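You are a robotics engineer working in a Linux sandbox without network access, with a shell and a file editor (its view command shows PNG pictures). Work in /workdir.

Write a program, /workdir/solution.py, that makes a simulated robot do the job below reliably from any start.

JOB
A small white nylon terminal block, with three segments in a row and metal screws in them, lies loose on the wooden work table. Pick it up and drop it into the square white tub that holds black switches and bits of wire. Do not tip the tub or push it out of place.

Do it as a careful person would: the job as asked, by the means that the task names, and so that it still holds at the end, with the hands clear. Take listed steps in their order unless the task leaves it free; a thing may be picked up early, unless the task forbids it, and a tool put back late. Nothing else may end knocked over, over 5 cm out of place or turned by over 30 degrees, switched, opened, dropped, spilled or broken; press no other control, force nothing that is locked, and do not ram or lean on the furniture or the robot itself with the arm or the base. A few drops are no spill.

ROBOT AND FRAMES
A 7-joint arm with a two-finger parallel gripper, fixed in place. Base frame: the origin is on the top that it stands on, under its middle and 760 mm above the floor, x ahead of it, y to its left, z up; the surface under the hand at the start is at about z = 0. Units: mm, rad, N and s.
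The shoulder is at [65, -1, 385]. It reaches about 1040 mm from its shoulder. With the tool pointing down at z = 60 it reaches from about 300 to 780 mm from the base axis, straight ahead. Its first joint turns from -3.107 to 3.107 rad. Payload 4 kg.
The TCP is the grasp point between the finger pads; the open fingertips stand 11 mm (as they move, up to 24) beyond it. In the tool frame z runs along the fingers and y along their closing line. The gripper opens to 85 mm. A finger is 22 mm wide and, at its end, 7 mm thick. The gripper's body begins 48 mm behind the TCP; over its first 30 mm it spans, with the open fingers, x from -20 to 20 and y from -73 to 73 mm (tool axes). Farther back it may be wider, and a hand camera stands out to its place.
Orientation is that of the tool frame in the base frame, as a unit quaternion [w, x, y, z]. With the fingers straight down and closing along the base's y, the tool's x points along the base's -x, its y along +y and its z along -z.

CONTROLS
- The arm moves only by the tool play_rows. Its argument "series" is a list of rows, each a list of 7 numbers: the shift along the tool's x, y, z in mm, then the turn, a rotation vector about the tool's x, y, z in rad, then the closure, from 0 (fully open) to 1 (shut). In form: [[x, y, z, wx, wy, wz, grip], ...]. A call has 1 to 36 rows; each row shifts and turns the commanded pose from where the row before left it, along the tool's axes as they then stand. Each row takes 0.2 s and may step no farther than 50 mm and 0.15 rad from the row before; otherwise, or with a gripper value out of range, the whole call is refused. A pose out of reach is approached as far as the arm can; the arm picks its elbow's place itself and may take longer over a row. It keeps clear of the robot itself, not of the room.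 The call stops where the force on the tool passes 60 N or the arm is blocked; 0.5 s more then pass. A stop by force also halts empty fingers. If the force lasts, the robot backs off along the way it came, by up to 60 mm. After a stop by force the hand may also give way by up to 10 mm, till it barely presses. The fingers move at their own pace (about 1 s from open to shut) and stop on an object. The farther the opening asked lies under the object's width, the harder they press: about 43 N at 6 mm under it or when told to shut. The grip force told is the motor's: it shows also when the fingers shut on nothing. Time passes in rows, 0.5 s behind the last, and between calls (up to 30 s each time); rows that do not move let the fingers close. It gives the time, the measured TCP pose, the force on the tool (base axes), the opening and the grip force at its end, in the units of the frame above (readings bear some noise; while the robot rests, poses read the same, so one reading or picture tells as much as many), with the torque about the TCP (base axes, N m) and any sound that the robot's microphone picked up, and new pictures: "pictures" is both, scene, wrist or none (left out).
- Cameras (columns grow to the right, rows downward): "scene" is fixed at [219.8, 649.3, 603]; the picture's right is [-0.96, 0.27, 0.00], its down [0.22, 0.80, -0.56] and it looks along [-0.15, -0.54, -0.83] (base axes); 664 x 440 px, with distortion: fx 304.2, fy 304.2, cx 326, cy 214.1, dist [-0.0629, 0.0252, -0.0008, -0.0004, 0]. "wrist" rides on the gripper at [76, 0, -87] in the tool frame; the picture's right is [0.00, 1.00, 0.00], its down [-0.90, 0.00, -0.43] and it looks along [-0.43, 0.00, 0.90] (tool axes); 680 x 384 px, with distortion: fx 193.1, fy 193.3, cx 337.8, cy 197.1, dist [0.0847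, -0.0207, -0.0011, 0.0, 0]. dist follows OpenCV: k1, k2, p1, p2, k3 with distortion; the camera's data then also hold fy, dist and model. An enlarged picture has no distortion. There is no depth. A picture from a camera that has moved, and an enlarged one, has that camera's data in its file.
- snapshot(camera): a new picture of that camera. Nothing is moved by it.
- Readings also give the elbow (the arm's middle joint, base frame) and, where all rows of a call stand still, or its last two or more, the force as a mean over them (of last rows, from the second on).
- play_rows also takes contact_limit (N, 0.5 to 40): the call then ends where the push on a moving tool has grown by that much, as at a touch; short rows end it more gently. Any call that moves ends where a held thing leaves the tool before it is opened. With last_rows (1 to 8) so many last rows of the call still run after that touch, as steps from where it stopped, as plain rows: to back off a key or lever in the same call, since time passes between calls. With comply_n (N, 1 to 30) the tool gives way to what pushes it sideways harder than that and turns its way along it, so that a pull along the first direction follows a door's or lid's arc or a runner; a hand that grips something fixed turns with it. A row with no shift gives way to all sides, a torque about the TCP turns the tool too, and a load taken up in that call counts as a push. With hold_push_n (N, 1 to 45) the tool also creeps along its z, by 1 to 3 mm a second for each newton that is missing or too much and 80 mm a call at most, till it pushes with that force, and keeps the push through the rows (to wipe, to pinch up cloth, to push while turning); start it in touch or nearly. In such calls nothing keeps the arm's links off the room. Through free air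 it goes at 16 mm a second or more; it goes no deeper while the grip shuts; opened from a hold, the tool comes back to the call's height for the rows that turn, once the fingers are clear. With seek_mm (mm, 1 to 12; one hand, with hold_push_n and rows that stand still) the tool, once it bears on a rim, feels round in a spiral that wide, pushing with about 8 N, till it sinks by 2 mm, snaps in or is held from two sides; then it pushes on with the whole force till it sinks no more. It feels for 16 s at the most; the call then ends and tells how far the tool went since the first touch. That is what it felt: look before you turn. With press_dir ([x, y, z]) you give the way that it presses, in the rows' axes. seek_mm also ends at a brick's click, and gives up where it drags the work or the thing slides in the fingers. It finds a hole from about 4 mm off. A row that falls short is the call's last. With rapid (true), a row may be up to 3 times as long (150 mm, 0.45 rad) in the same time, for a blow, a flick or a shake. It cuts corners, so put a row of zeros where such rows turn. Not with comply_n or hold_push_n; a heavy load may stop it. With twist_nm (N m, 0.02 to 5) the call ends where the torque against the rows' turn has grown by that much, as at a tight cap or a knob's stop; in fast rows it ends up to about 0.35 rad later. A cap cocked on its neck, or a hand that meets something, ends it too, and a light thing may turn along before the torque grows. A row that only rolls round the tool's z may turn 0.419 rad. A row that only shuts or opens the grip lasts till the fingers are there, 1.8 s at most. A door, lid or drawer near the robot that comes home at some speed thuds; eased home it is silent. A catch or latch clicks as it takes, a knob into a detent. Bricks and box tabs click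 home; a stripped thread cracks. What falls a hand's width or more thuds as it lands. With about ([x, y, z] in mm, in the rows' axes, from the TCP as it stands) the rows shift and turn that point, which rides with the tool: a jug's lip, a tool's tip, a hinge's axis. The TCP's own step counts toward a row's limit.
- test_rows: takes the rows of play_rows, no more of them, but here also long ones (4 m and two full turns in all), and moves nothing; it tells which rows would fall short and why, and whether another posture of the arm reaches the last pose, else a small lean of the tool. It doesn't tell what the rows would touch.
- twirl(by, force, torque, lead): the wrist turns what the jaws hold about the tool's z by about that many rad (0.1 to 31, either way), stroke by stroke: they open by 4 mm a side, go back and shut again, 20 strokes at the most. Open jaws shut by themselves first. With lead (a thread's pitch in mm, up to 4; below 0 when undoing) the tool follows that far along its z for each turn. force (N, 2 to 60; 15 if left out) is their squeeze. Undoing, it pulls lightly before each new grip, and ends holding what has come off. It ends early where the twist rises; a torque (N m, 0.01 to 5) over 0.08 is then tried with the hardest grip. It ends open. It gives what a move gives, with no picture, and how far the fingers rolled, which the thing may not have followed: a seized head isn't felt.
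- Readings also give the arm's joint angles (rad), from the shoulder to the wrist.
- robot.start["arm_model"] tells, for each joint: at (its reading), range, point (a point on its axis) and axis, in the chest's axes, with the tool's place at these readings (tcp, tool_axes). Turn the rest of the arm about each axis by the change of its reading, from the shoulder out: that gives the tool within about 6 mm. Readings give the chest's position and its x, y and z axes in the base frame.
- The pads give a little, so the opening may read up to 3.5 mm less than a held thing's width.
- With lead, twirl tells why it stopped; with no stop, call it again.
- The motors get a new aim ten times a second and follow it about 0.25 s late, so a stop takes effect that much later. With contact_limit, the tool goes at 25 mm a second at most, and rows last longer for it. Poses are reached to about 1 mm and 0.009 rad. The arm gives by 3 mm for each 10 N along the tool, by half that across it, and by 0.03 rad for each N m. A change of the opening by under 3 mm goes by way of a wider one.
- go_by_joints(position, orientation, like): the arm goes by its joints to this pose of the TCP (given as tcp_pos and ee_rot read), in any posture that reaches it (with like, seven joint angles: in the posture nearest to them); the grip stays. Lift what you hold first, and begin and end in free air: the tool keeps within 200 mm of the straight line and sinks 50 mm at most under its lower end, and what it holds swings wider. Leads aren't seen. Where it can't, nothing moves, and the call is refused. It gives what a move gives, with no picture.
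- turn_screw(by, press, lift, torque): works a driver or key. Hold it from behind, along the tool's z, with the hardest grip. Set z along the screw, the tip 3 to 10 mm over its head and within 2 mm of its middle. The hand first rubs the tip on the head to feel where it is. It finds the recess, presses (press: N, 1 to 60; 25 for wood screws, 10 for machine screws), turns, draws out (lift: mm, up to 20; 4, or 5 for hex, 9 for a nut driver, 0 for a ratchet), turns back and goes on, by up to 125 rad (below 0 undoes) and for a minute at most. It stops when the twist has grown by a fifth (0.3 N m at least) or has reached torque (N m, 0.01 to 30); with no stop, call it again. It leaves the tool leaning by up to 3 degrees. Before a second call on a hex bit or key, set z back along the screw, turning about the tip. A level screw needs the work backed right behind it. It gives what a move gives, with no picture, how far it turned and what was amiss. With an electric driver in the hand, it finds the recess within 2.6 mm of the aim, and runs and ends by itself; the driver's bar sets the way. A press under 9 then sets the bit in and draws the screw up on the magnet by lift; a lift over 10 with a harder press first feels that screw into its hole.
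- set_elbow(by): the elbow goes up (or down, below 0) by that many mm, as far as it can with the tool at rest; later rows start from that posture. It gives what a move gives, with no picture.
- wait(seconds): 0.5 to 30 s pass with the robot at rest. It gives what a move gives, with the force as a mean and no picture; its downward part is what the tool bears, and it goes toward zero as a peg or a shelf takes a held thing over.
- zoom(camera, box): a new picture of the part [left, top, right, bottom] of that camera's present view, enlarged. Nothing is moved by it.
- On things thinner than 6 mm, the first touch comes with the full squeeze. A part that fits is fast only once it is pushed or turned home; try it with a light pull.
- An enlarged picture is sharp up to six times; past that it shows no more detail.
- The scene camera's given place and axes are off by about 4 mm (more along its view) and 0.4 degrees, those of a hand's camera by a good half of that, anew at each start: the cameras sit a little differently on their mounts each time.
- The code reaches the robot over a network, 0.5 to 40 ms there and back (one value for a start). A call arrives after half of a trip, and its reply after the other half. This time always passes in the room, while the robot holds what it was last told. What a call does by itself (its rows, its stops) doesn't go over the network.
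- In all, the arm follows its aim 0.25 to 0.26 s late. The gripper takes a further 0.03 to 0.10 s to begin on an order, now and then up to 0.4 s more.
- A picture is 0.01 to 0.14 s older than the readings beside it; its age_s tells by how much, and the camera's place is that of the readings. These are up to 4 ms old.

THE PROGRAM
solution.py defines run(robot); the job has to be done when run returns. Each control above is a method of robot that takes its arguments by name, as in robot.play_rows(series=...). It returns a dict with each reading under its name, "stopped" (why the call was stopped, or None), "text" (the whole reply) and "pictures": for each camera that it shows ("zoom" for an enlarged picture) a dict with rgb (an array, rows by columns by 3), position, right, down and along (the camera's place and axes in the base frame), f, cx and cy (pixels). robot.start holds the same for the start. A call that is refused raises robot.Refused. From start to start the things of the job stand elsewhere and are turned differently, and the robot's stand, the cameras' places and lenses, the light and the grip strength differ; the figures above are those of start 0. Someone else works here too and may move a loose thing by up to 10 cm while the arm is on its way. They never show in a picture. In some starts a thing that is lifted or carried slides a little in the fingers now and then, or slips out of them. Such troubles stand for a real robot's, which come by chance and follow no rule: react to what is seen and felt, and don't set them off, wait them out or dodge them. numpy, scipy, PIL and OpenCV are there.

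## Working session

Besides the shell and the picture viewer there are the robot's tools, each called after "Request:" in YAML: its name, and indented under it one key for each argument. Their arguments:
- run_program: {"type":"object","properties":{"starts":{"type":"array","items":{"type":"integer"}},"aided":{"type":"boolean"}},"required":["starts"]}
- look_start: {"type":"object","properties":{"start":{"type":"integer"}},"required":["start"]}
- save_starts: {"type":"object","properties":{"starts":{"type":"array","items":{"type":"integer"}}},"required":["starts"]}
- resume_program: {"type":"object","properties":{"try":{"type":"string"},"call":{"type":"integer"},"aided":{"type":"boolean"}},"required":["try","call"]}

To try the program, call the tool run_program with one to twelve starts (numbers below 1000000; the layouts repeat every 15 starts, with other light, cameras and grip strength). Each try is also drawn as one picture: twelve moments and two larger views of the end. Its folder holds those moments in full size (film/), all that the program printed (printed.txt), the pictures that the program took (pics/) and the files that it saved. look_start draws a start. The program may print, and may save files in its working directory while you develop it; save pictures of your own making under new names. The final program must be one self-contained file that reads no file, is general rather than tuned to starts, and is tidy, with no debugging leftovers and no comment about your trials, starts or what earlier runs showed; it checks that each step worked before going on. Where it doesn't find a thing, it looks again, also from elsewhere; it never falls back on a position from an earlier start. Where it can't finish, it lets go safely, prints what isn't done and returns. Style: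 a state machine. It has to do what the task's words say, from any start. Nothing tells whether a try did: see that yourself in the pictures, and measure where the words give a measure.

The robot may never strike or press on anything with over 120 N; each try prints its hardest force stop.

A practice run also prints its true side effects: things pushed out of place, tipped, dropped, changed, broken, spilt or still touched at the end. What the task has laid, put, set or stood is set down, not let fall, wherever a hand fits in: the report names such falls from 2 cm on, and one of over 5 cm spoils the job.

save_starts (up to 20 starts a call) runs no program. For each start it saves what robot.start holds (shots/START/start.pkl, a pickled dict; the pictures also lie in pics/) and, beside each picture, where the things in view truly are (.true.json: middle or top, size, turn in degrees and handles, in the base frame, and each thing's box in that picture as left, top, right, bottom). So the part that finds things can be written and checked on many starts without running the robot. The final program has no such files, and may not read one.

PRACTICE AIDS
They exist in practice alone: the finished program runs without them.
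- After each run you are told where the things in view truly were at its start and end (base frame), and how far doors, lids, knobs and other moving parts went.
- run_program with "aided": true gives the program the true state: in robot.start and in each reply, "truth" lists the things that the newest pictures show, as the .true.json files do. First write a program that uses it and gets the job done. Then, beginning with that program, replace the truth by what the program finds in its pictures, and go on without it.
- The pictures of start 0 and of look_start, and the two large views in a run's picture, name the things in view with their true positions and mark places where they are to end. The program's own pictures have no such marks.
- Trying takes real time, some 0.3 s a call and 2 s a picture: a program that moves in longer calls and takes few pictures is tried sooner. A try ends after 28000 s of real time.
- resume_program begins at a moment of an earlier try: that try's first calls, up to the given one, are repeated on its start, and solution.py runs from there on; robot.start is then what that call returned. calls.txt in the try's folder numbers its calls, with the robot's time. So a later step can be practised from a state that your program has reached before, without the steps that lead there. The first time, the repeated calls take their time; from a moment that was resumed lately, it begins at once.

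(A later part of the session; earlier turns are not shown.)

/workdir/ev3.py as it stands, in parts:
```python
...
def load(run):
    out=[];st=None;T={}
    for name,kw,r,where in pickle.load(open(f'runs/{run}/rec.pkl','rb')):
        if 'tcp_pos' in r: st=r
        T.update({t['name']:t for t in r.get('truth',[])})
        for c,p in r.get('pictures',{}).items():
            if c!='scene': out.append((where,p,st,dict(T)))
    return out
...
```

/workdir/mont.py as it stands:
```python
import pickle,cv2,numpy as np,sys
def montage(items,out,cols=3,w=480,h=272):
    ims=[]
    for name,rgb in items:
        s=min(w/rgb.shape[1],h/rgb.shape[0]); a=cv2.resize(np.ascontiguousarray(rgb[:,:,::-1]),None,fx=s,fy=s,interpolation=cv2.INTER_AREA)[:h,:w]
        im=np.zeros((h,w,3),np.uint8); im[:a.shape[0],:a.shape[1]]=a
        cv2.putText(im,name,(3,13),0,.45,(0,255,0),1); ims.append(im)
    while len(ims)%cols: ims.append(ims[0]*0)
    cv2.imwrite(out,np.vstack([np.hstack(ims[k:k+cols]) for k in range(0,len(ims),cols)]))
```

View /workdir/runs/018_start107/film.png

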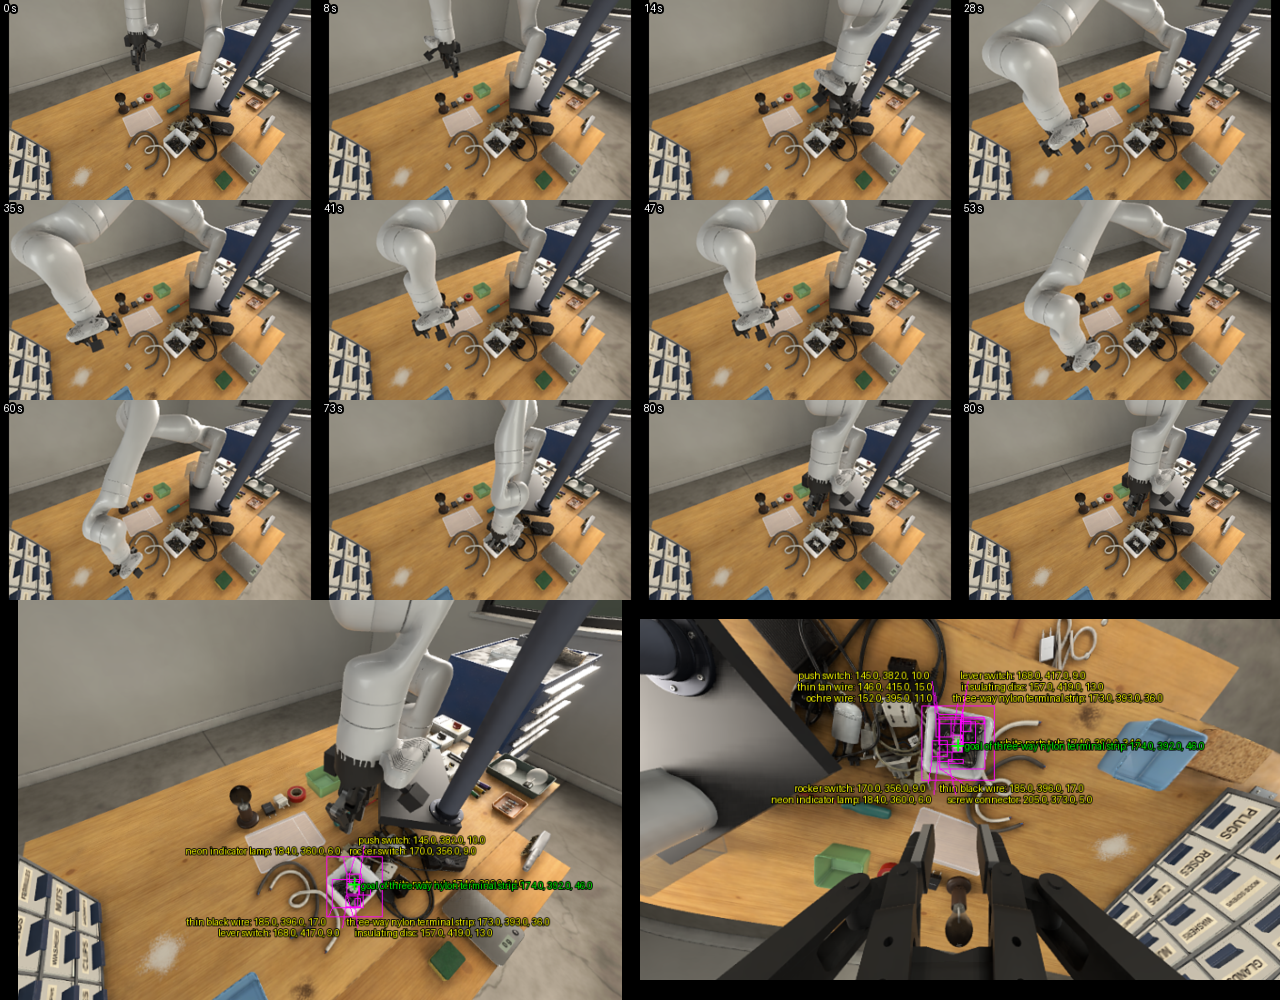

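Request:
run_program:
  starts: [113,114,115,116,117,118,119]
  aided: false

```text
start 113: the program ran to its end; ended at 122 s after 68 calls; force stops 0; side effects: none; picture: runs/019_start113/film.png
truly, at the start (base frame, mm): three-way nylon terminal strip middle [180.0, 479.0, 8.0], turned 50.0 degrees; white parts tub middle [209.0, 357.0, 34.0], turned -128.0 degrees; black three-way adapter middle [97.0, 328.0, 18.0], turned -123.0 degrees; black flat plug middle [119.0, 352.0, 7.0], turned -145.0 degrees; lever switch middle [203.0, 382.0, 9.0], turned 65.0 degrees; ochre wire middle [188.0, 359.0, 11.0]; thin black wire middle [220.0, 361.0, 17.0]; push switch middle [180.0, 347.0, 10.0], turned -103.0 degrees; white three-way adapter middle [123.0, 298.0, 17.0], turned -117.0 degrees; black extension lead middle [68.0, 319.0, 3.0]; rocker switch middle [205.0, 321.0, 9.0], turned -149.0 degrees; clear lamp flex middle [158.0, 276.0, 15.0]; thick white cable middle [312.0, 390.0, 5.0]; translucent connector housing middle [172.0, 288.0, 5.0], turned -94.0 degrees; braided sleeving middle [135.0, 265.0, 6.0]; grey cord sleeve middle [108.0, 259.0, 5.0], turned -134.0 degrees
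truly, at the end (base frame, mm): three-way nylon terminal strip middle [218.0, 355.0, 25.0], turned 15.0 degrees; white parts tub middle [209.0, 357.0, 34.0], turned -128.0 degrees; thin black wire middle [220.0, 361.0, 17.0]; white three-way adapter middle [123.0, 298.0, 17.0], turned -117.0 degrees; thin tan wire middle [181.0, 380.0, 15.0]; thin red-brown wire middle [216.0, 326.0, 12.0]; ochre wire middle [187.0, 359.0, 11.0]; push switch middle [180.0, 347.0, 10.0], turned -103.0 degrees; insulating disc middle [193.0, 383.0, 13.0], turned -129.0 degrees; rocker switch middle [205.0, 321.0, 9.0], turned -149.0 degrees; clear lamp flex middle [158.0, 276.0, 15.0]; grey spade connector middle [174.0, 363.0, 9.0], turned 137.0 degrees; black three-way adapter middle [97.0, 328.0, 18.0], turned -123.0 degrees; yellow wire middle [184.0, 359.0, 7.0]; lever switch middle [203.0, 382.0, 9.0], turned 65.0 degrees; neon indicator lamp middle [220.0, 325.0, 6.0], turned 92.0 degrees
Done: the block lies in the tub.

start 114: the program ran to its end; ended at 68 s after 40 calls; force stops 0; side effects: none; picture: runs/019_start114/film.png
truly, at the start (base frame, mm): three-way nylon terminal strip middle [358.0, 528.0, 8.0], turned 16.0 degrees; white parts tub middle [174.0, 392.0, 34.0], turned -128.0 degrees; thin black wire middle [185.0, 396.0, 17.0]; insulating disc middle [157.0, 419.0, 13.0], turned -129.0 degrees; lever switch middle [168.0, 417.0, 9.0], turned 65.0 degrees; push switch middle [145.0, 382.0, 10.0], turned -103.0 degrees; yellow wire middle [149.0, 394.0, 7.0]; rocker switch middle [170.0, 356.0, 9.0], turned -149.0 degrees; white three-way adapter middle [88.0, 333.0, 17.0], turned -117.0 degrees; neon indicator lamp middle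 [184.0, 360.0, 6.0], turned 92.0 degrees; black three-way adapter middle [62.0, 363.0, 18.0], turned -123.0 degrees; clear lamp flex middle [122.0, 311.0, 15.0]; black flat plug middle [84.0, 387.0, 7.0], turned -145.0 degrees; thick white cable middle [277.0, 426.0, 5.0]; translucent connector housing middle [137.0, 323.0, 5.0], turned -94.0 degrees; cream plug middle [193.0, 300.0, 7.0], turned -106.0 degrees
truly, at the end (base frame, mm): three-way nylon terminal strip middle [180.0, 390.0, 25.0], turned 4.0 degrees; white parts tub middle [174.0, 392.0, 34.0], turned -128.0 degrees; thin black wire middle [185.0, 396.0, 17.0]; white three-way adapter middle [88.0, 333.0, 17.0], turned -117.0 degrees; thin tan wire middle [146.0, 415.0, 15.0]; ochre wire middle [152.0, 395.0, 11.0]; insulating disc middle [157.0, 419.0, 13.0], turned -129.0 degrees; push switch middle [145.0, 382.0, 10.0], turned -103.0 degrees; black three-way adapter middle [62.0, 363.0, 18.0], turned -123.0 degrees; thin red-brown wire middle [181.0, 361.0, 12.0]; grey spade connector middle [138.0, 398.0, 9.0], turned 156.0 degrees; yellow wire middle [149.0, 394.0, 7.0]; rocker switch middle [170.0, 356.0, 9.0], turned -149.0 degrees; clear lamp flex middle [122.0, 311.0, 15.0]; lever switch middle [168.0, 417.0, 9.0], turned 65.0 degrees; grey spade connector middle [124.0, 380.0, 4.0], turned -38.0 degrees
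Done: the block lies in the tub.

start 115: the program ran to its end; ended at 120 s after 70 calls; force stops 0; side effects: none; picture: runs/019_start115/film.png
truly, at the start (base frame, mm): three-way nylon terminal strip middle [387.0, 508.0, 8.0], turned -36.0 degrees; white parts tub middle [174.0, 392.0, 34.0], turned -128.0 degrees; blackened bulb middle [508.0, 221.0, 88.0], turned -135.0 degrees; brown batten lamp holder middle [508.0, 221.0, 33.0], turned -135.0 degrees; black charger middle [450.0, 178.0, 8.0], turned 40.0 degrees; plug-in night light middle [421.0, 139.0, 12.0], turned 48.0 degrees; red insulating tape middle [382.0, 92.0, 10.0], turned -135.0 degrees; frosted box lid middle [373.0, 275.0, 6.0], turned -140.0 degrees; green sorting tub middle [300.0, 28.0, 25.0], turned -135.0 degrees; stripped white cable end middle [373.0, 421.0, 3.0], turned 177.0 degrees; stripped grey cable end middle [400.0, 439.0, 4.0], turned 177.0 degrees
truly, at the end (base frame, mm): three-way nylon terminal strip middle [180.0, 392.0, 26.0], turned -33.0 degrees; white parts tub middle [174.0, 392.0, 34.0], turned -128.0 degrees; thin black wire middle [185.0, 396.0, 17.0]; thin red-brown wire middle [181.0, 361.0, 12.0]; rocker switch middle [170.0, 356.0, 9.0], turned -149.0 degrees; ochre wire middle [152.0, 395.0, 11.0]; insulating disc middle [157.0, 419.0, 13.0], turned -130.0 degrees; thin tan wire middle [146.0, 415.0, 15.0]; neon indicator lamp middle [184.0, 360.0, 6.0], turned 92.0 degrees; screw connector middle [205.0, 373.0, 5.0], turned -124.0 degrees; lever switch middle [168.0, 417.0, 9.0], turned 65.0 degrees; grey spade connector middle [191.0, 379.0, 4.0], turned 168.0 degrees; grey spade connector middle [200.0, 389.0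, 4.0], turned -115.0 degrees; plug contact middle [217.0, 391.0, 5.0], turned -126.0 degrees; push switch middle [145.0, 382.0, 10.0], turned -103.0 degrees; plug contact middle [195.0, 408.0, 4.0], turned -39.0 degrees
truly, parts that move: glands drawer slides from 0 (shut) to 125 (open) mm: 0 at the start, 0 to 0 on the way, 0 at the end; contacts drawer slides from 0 (shut) to 125 (open) mm: 0 at the start, 0 to 0 on the way, 0 at the end
Done: the block lies in the tub.

start 116: the program ran to its end; ended at 70 s after 40 calls; force stops 0; side effects: none; picture: runs/019_start116/film.png
truly, at the start (base frame, mm): three-way nylon terminal strip middle [599.0, 268.0, 8.0], turned 137.0 degrees; white parts tub middle [400.0, 154.0, 34.0], turned -173.0 degrees; black three-way adapter middle [301.0, 213.0, 18.0], turned -168.0 degrees; black flat plug middle [333.0, 214.0, 7.0], turned 170.0 degrees; black extension lead middle [274.0, 227.0, 3.0]; white three-way adapter middle [298.0, 173.0, 17.0], turned -162.0 degrees; dimmer slider middle [151.0, 250.0, 34.0], slid to 18.4 (shut 0.0, open 40.0); push switch middle [373.0, 168.0, 10.0], turned -148.0 degrees; lever switch middle [414.0, 176.0, 9.0], turned 20.0 degrees; thin black wire middle [411.0, 149.0, 17.0]; clear lamp flex middle [306.0, 133.0, 15.0]; grey cord sleeve middle [259.0, 156.0, 5.0], turned -179.0 degrees; rocker switch middle [372.0, 132.0, 9.0], turned 166.0 degrees; braided sleeving middle [283.0, 142.0, 6.0]; small black terminal block middle [347.0, 133.0, 3.0], turned 83.0 degrees; translucent connector housing middle [326.0, 132.0, 5.0], turned -139.0 degrees
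truly, at the end (base frame, mm): three-way nylon terminal strip middle [400.0, 151.0, 26.0], turned 132.0 degrees; white parts tub middle [400.0, 154.0, 34.0], turned -173.0 degrees; thin black wire middle [411.0, 149.0, 17.0]; thin tan wire middle [397.0, 190.0, 15.0]; white three-way adapter middle [298.0, 173.0, 17.0], turned -162.0 degrees; insulating disc middle [407.0, 185.0, 13.0], turned -174.0 degrees; ochre wire middle [387.0, 172.0, 11.0]; push switch middle [373.0, 168.0, 10.0], turned -148.0 degrees; black three-way adapter middle [301.0, 213.0, 18.0], turned -168.0 degrees; grey spade connector middle [379.0, 184.0, 9.0], turned 87.0 degrees; thin red-brown wire middle [384.0, 127.0, 12.0]; yellow wire middle [384.0, 173.0, 7.0]; rocker switch middle [372.0, 132.0, 9.0], turned 166.0 degrees; lever switch middle [414.0, 176.0, 9.0], turned 20.0 degrees; yellow wire middle [400.0, 192.0, 5.0]; grey spade connector middle [357.0, 181.0, 4.0], turned -83.0 degrees
truly, parts that move: dimmer slider slides from 0 (shut) to 40 (open) mm: 18.4 at the start, 18.4 to 18.4 on the way, 18.4 at the end
Done: the block lies in the tub.

start 117: the program ran to its end; ended at 76 s after 42 calls; force stops 0; side effects: none; picture: runs/019_start117/film.png
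truly, at the start (base frame, mm): three-way nylon terminal strip middle [362.0, 557.0, 8.0], turned 103.0 degrees; white parts tub middle [174.0, 392.0, 34.0], turned -128.0 degrees; blackened bulb middle [508.0, 221.0, 88.0], turned -135.0 degrees; frosted box lid middle [373.0, 274.0, 6.0], turned -140.0 degrees; brown batten lamp holder middle [508.0, 221.0, 33.0], turned -135.0 degrees; thick grey cable middle [310.0, 409.0, 7.0]; black charger middle [450.0, 178.0, 8.0], turned 40.0 degrees; thick white cable middle [277.0, 426.0, 5.0]; plug-in night light middle [421.0, 139.0, 12.0], turned 48.0 degrees; screw connector middle [205.0, 373.0, 5.0], turned -124.0 degrees; cream plug middle [194.0, 300.0, 7.0], turned -106.0 degrees; thin black wire middle [185.0, 396.0, 17.0]; thin red-brown wire middle [181.0, 361.0, 12.0]; grey spade connector middle [200.0, 389.0, 4.0], turned -115.0 degrees; cream plug cover middle [197.0, 267.0, 9.0], turned -133.0 degrees; neon indicator lamp middle [185.0, 360.0, 6.0], turned 92.0 degrees
truly, at the end (base frame, mm): three-way nylon terminal strip middle [178.0, 386.0, 26.0], turned 94.0 degrees; white parts tub middle [174.0, 392.0, 34.0], turned -128.0 degrees; thin black wire middle [185.0, 396.0, 17.0]; thin red-brown wire middle [181.0, 361.0, 12.0]; rocker switch middle [170.0, 356.0, 9.0], turned -149.0 degrees; ochre wire middle [152.0, 395.0, 11.0]; thin tan wire middle [146.0, 415.0, 15.0]; push switch middle [145.0, 382.0, 10.0], turned -103.0 degrees; insulating disc middle [157.0, 419.0, 13.0], turned -129.0 degrees; neon indicator lamp middle [185.0, 360.0, 6.0], turned 92.0 degrees; white three-way adapter middle [88.0, 333.0, 17.0], turned -117.0 degrees; clear lamp flex middle [122.0, 311.0, 15.0];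 screw connector middle [205.0, 373.0, 5.0], turned -124.0 degrees; grey spade connector middle [191.0, 379.0, 4.0], turned 168.0 degrees; lever switch middle [168.0, 417.0, 9.0], turned 65.0 degrees; yellow wire middle [149.0, 394.0, 7.0]
truly, parts that move: contacts drawer slides from 0 (shut) to 125 (open) mm: 0 at the start, 0 to 0 on the way, 0 at the end; wire nuts drawer slides from 0 (shut) to 125 (open) mm: 0 at the start, 0 to 0 on the way, 0 at the end; terminals drawer slides from 0 (shut) to 125 (open) mm: 0 at the start, 0 to 0 on the way, 0 at the end; fuses drawer slides from 0 (shut) to 125 (open) mm: -0 at the start, -0 to -0 on the way, -0 at the end
Done: the block lies in the tub.

start 118: the program ran to its end; ended at 67 s after 40 calls; force stops 0; side effects: none; picture: runs/019_start118/film.png
truly, at the start (base frame, mm): three-way nylon terminal strip middle [216.0, 605.0, 8.0], turned 8.0 degrees; white parts tub middle [174.0, 392.0, 34.0], turned -128.0 degrees; black three-way adapter middle [62.0, 363.0, 18.0], turned -123.0 degrees; black flat plug middle [84.0, 387.0, 7.0], turned -145.0 degrees; insulating disc middle [157.0, 419.0, 13.0], turned -129.0 degrees; white three-way adapter middle [88.0, 333.0, 17.0], turned -117.0 degrees; push switch middle [145.0, 382.0, 10.0], turned -103.0 degrees; thin black wire middle [185.0, 396.0, 17.0]; lever switch middle [168.0, 417.0, 9.0], turned 65.0 degrees; black extension lead middle [33.0, 354.0, 3.0]; rocker switch middle [170.0, 356.0, 9.0], turned -149.0 degrees; clear lamp flex middle [122.0, 311.0, 15.0]; small black terminal block middle [151.0, 339.0, 3.0], turned 128.0 degrees; grey spade connector middle [200.0, 389.0, 4.0], turned -115.0 degrees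; translucent connector housing middle [137.0, 323.0, 5.0], turned -94.0 degrees; neon indicator lamp middle [184.0, 360.0, 6.0], turned 92.0 degrees
truly, at the end (base frame, mm): three-way nylon terminal strip middle [177.0, 390.0, 26.0], turned 7.0 degrees; white parts tub middle [174.0, 392.0, 34.0], turned -128.0 degrees; thin tan wire middle [146.0, 415.0, 15.0]; thin black wire middle [185.0, 396.0, 17.0]; white three-way adapter middle [88.0, 333.0, 17.0], turned -117.0 degrees; insulating disc middle [157.0, 419.0, 13.0], turned -129.0 degrees; ochre wire middle [152.0, 395.0, 11.0]; push switch middle [145.0, 382.0, 10.0], turned -103.0 degrees; black three-way adapter middle [62.0, 363.0, 18.0], turned -123.0 degrees; grey spade connector middle [138.0, 398.0, 9.0], turned 159.0 degrees; thin red-brown wire middle [181.0, 361.0, 12.0]; yellow wire middle [149.0, 394.0, 7.0]; rocker switch middle [170.0, 356.0, 9.0], turned -149.0 degrees; lever switch middle [168.0, 417.0, 9.0], turned 65.0 degrees; grey spade connector middle [124.0, 380.0, 4.0], turned -38.0 degrees; clear lamp flex middle [122.0, 311.0, 15.0]
Done: the block lies in the tub.

start 119: the program ran to its end; ended at 70 s after 40 calls; force stops 0; side effects: none; picture: runs/019_start119/film.png
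truly, at the start (base frame, mm): three-way nylon terminal strip middle [726.0, 151.0, 8.0], turned -157.0 degrees; white parts tub middle [400.0, 154.0, 34.0], turned -173.0 degrees; insulating disc middle [407.0, 185.0, 13.0], turned -174.0 degrees; lever switch middle [414.0, 176.0, 9.0], turned 20.0 degrees; thin black wire middle [411.0, 149.0, 17.0]; push switch middle [373.0, 168.0, 10.0], turned -148.0 degrees; black three-way adapter middle [301.0, 213.0, 18.0], turned -168.0 degrees; black flat plug middle [333.0, 214.0, 7.0], turned 170.0 degrees; rocker switch middle [372.0, 131.0, 9.0], turned 166.0 degrees; white three-way adapter middle [298.0, 173.0, 17.0], turned -162.0 degrees; screw connector middle [409.0, 118.0, 5.0], turned -169.0 degrees; neon indicator lamp middle [385.0, 124.0, 6.0], turned 47.0 degrees; thick white cable middle [497.0, 105.0, 5.0]; black extension lead middle [274.0, 227.0, 3.0]; clear lamp flex middle [306.0, 133.0, 15.0]; translucent connector housing middle [326.0, 132.0, 5.0], turned -139.0 degrees
truly, at the end (base frame, mm): three-way nylon terminal strip middle [405.0, 146.0, 24.0], turned 142.0 degrees; white parts tub middle [400.0, 154.0, 34.0], turned -173.0 degrees; thin tan wire middle [397.0, 190.0, 15.0]; thin black wire middle [411.0, 149.0, 17.0]; insulating disc middle [407.0, 185.0, 13.0], turned -175.0 degrees; ochre wire middle [387.0, 171.0, 11.0]; push switch middle [373.0, 168.0, 10.0], turned -148.0 degrees; grey spade connector middle [379.0, 183.0, 9.0], turned 137.0 degrees; lever switch middle [414.0, 176.0, 9.0], turned 20.0 degrees; yellow wire middle [384.0, 173.0, 7.0]; thin red-brown wire middle [383.0, 127.0, 12.0]; yellow wire middle [400.0, 192.0, 5.0]; white three-way adapter middle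 [298.0, 173.0, 17.0], turned -162.0 degrees; black three-way adapter middle [301.0, 213.0, 18.0], turned -168.0 degrees; grey spade connector middle [430.0, 184.0, 7.0], turned 14.0 degrees; plug contact middle [392.0, 167.0, 4.0], turned -120.0 degrees
truly, parts that move: terminals drawer slides from 0 (shut) to 125 (open) mm: 0 at the start, 0 to 0 on the way, 0 at the end; fuses drawer slides from 0 (shut) to 125 (open) mm: -0 at the start, -0 to -0 on the way, -0 at the end; contacts drawer slides from 0 (shut) to 125 (open) mm: 0 at the start, 0 to 0 on the way, 0 at the end; wire nuts drawer slides from 0 (shut) to 125 (open) mm: 0 at the start, 0 to 0 on the way, 0 at the end; tape drawer slides from 0 (shut) to 125 (open) mm: 0 at the start, 0 to 0 on the way, 0 at the end; wood screws drawer slides from 0 (shut) to 125 (open) mm: 0 at the start, 0 to 0 on the way, 0 at the end; glands drawer slides from 0 (shut) to 125 (open) mm: 0 at the start, 0 to 0 on the way, 0 at the end; plugs drawer slides from 0 (shut) to 125 (open) mm: 0 at the start, 0 to 0 on the way, 0 at the end
Done: the block lies in the tub.
```

```bash
cd /workdir; ls runs/019_start113; ls runs/019_start113/pics | head -50 | tr '\n' ' '; echo; for r in 113 115; do awk '{printf "%s:%s:%s ",$1,$2,substr($4,1,4)}' runs/019_start$r/calls.txt; echo; done; python3 - <<'E'
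import pickle
for run in ('011_start3','015_start2'):
    o=[]
    for name,kw,r,where in pickle.load(open(f'runs/{run}/rec.pkl','rb')):
        for t in r.get('truth',[]):
            if t['name']=='grey spade connector' and abs(t['centre'][0]-138)<3 and 'time' in r: o.append((r['time'],t['yaw'],round(r['tcp_pos'][2]) if 'tcp_pos' in r else None))
    print(run,o)
E
```

```text
calls.txt
film
film.png
pics
printed.txt
solution.py
000_scene.json 000_scene.png 000_wrist.json 000_wrist.png 001_wrist.json 001_wrist.png 004_zoom.json 004_zoom.png 006_wrist.json 006_wrist.png 007_zoom.json 007_zoom.png 010_zoom.json 010_zoom.png 013_zoom.json 013_zoom.png 015_zoom.json 015_zoom.png 016_zoom.json 016_zoom.png 019_zoom.json 019_zoom.png 021_zoom.json 021_zoom.png 023_zoom.json 023_zoom.png 026_zoom.json 026_zoom.png 033_zoom.json 033_zoom.png 036_zoom.json 036_zoom.png 043_wrist.json 043_wrist.png 044_zoom.json 044_zoom.png 046_zoom.json 046_zoom.png 049_zoom.json 049_zoom.png 051_zoom.json 051_zoom.png 052_zoom.json 052_zoom.png 055_zoom.json 055_zoom.png 057_zoom.json 057_zoom.png 059_zoom.json 059_zoom.png 
1:0.1:snap 2:6.0:play 3:6.0:zoom 4:10.5:play 5:10.5:snap 6:11.2:zoom 7:15.1:play 8:15.1:zoom 9:20.5:play 10:20.5:zoom 11:23.4:play 12:23.5:zoom 13:24.5:zoom 14:26.5:play 15:26.5:zoom 16:28.5:play 17:28.5:zoom 18:30.4:play 19:30.5:zoom 20:32.5:play 21:32.5:zoom 22:38.1:test 23:39.7:play 24:47.4:play 25:49.3:play 26:49.3:zoom 27:54.0:play 28:54.0:zoom 29:55.0:play 30:58.3:play 31:60.4:play 32:65.8:play 33:65.8:snap 34:66.3:zoom 35:69.5:play 36:69.5:zoom 37:74.6:play 38:74.6:zoom 39:77.4:play 40:77.4:zoom 41:78.4:zoom 42:80.7:play 43:80.8:zoom 44:82.8:play 45:82.8:zoom 46:84.8:play 47:84.8:zoom 48:86.8:play 49:86.8:zoom 50:91.0:test 51:92.0:play 52:94.7:play 53:96.6:play 54:96.6:zoom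 55:101.3:play 56:101.3:zoom 57:102.7:play 58:105.4:play 59:107.3:play 60:110.0:play 61:110.1:snap 62:114.3:play 63:114.3:snap 64:115.5:play 65:117.8:play 66:119.7:play 67:122.0:play 68:122.0:zoom 
1:0.1:snap 2:8.6:play 3:8.6:snap 4:15.3:play 5:15.4:zoom 6:18.4:play 7:18.4:snap 8:18.9:zoom 9:22.6:play 10:22.6:zoom 11:27.6:play 12:27.6:zoom 13:30.8:play 14:30.8:zoom 15:31.9:zoom 16:33.8:play 17:33.8:zoom 18:35.8:play 19:35.8:zoom 20:37.8:play 21:37.8:zoom 22:39.8:play 23:39.8:zoom 24:43.9:test 25:45.4:play 26:47.5:play 27:49.4:play 28:49.4:zoom 29:54.3:play 30:54.3:zoom 31:55.7:play 32:58.4:play 33:59.1:play 34:61.2:play 35:61.2:snap 36:66.1:play 37:66.1:zoom 38:69.9:play 39:70.0:snap 40:70.4:zoom 41:73.4:play 42:73.4:zoom 43:74.4:zoom 44:76.4:play 45:76.4:zoom 46:78.4:play 47:78.4:zoom 48:80.3:play 49:80.3:zoom 50:82.3:play 51:82.4:zoom 52:86.6:test 53:88.0:play 54:91.5:play 55:93.4:play 56:93.4:zoom 57:98.0:play 58:98.0:zoom 59:99.5:play 60:102.2:play 61:103.9:play 62:107.4:play 63:107.4:snap 64:111.6:play 65:111.6:snap 66:113.0:play 67:115.3:play 68:117.2:play 69:119.6:play 70:119.6:zoom 
011_start3 []
015_start2 [(71.9, 116.0, 169), (75.2, 116.0, 279), (77.6, 116.0, 280), (80.5, 116.0, 115), (88.4, 110.0, 112), (90.4, 110.0, 170), (92.7, 110.0, 280)]
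```

```bash
cd /workdir; ls runs/019_start115/pics/*.png | xargs -n1 basename | tr '\n' ' '; python3 - <<'E'
import cv2,glob,pickle
from mont import montage
def z(run,idx):
    F=sorted(f for f in glob.glob(f'runs/{run}/pics/*.png') if 'scene' not in f)
    return [(run[-3:]+' '+F[i][-14:-4],cv2.imread(F[i])[:,:,::-1]) for i in idx]
montage(z('019_start113',[14,15,16,17])+z('019_start115',[14,15,16,17,18,19,20,-1]),'pics/a.png',4,350,200)
for run in ('011_start7','016_start9','012_start34'):
    o=[]
    for name,kw,r,where in pickle.load(open(f'runs/{run}/rec.pkl','rb')):
        for t in r.get('truth',[]):
            if t['name']=='grey spade connector' and t['centre'][2]==9 and 'time' in r: o.append((round(r['time']),round(t['yaw'])))
    print('\n',run,o[:4],o[4::max(1,len(o)//8)])
E
```

```text
000_scene.png 000_wrist.png 001_wrist.png 004_wrist.png 007_zoom.png 009_wrist.png 010_zoom.png 013_zoom.png 016_zoom.png 018_zoom.png 019_zoom.png 022_zoom.png 024_zoom.png 026_zoom.png 029_zoom.png 035_zoom.png 038_zoom.png 044_wrist.png 046_zoom.png 049_wrist.png 050_zoom.png 052_zoom.png 053_zoom.png 056_zoom.png 058_zoom.png 060_zoom.png 063_zoom.png 070_zoom.png 072_zoom.png 079_wrist.png 081_wrist.png 087_zoom.png 
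 011_start7 [] []

 016_start9 [(114, 116), (119, 116), (131, 116), (134, 116)] [(136, 116), (141, 116), (143, 116), (154, 116), (169, 116), (184, 116), (202, 116), (204, 116), (220, 116)]

 012_start34 [] []
```

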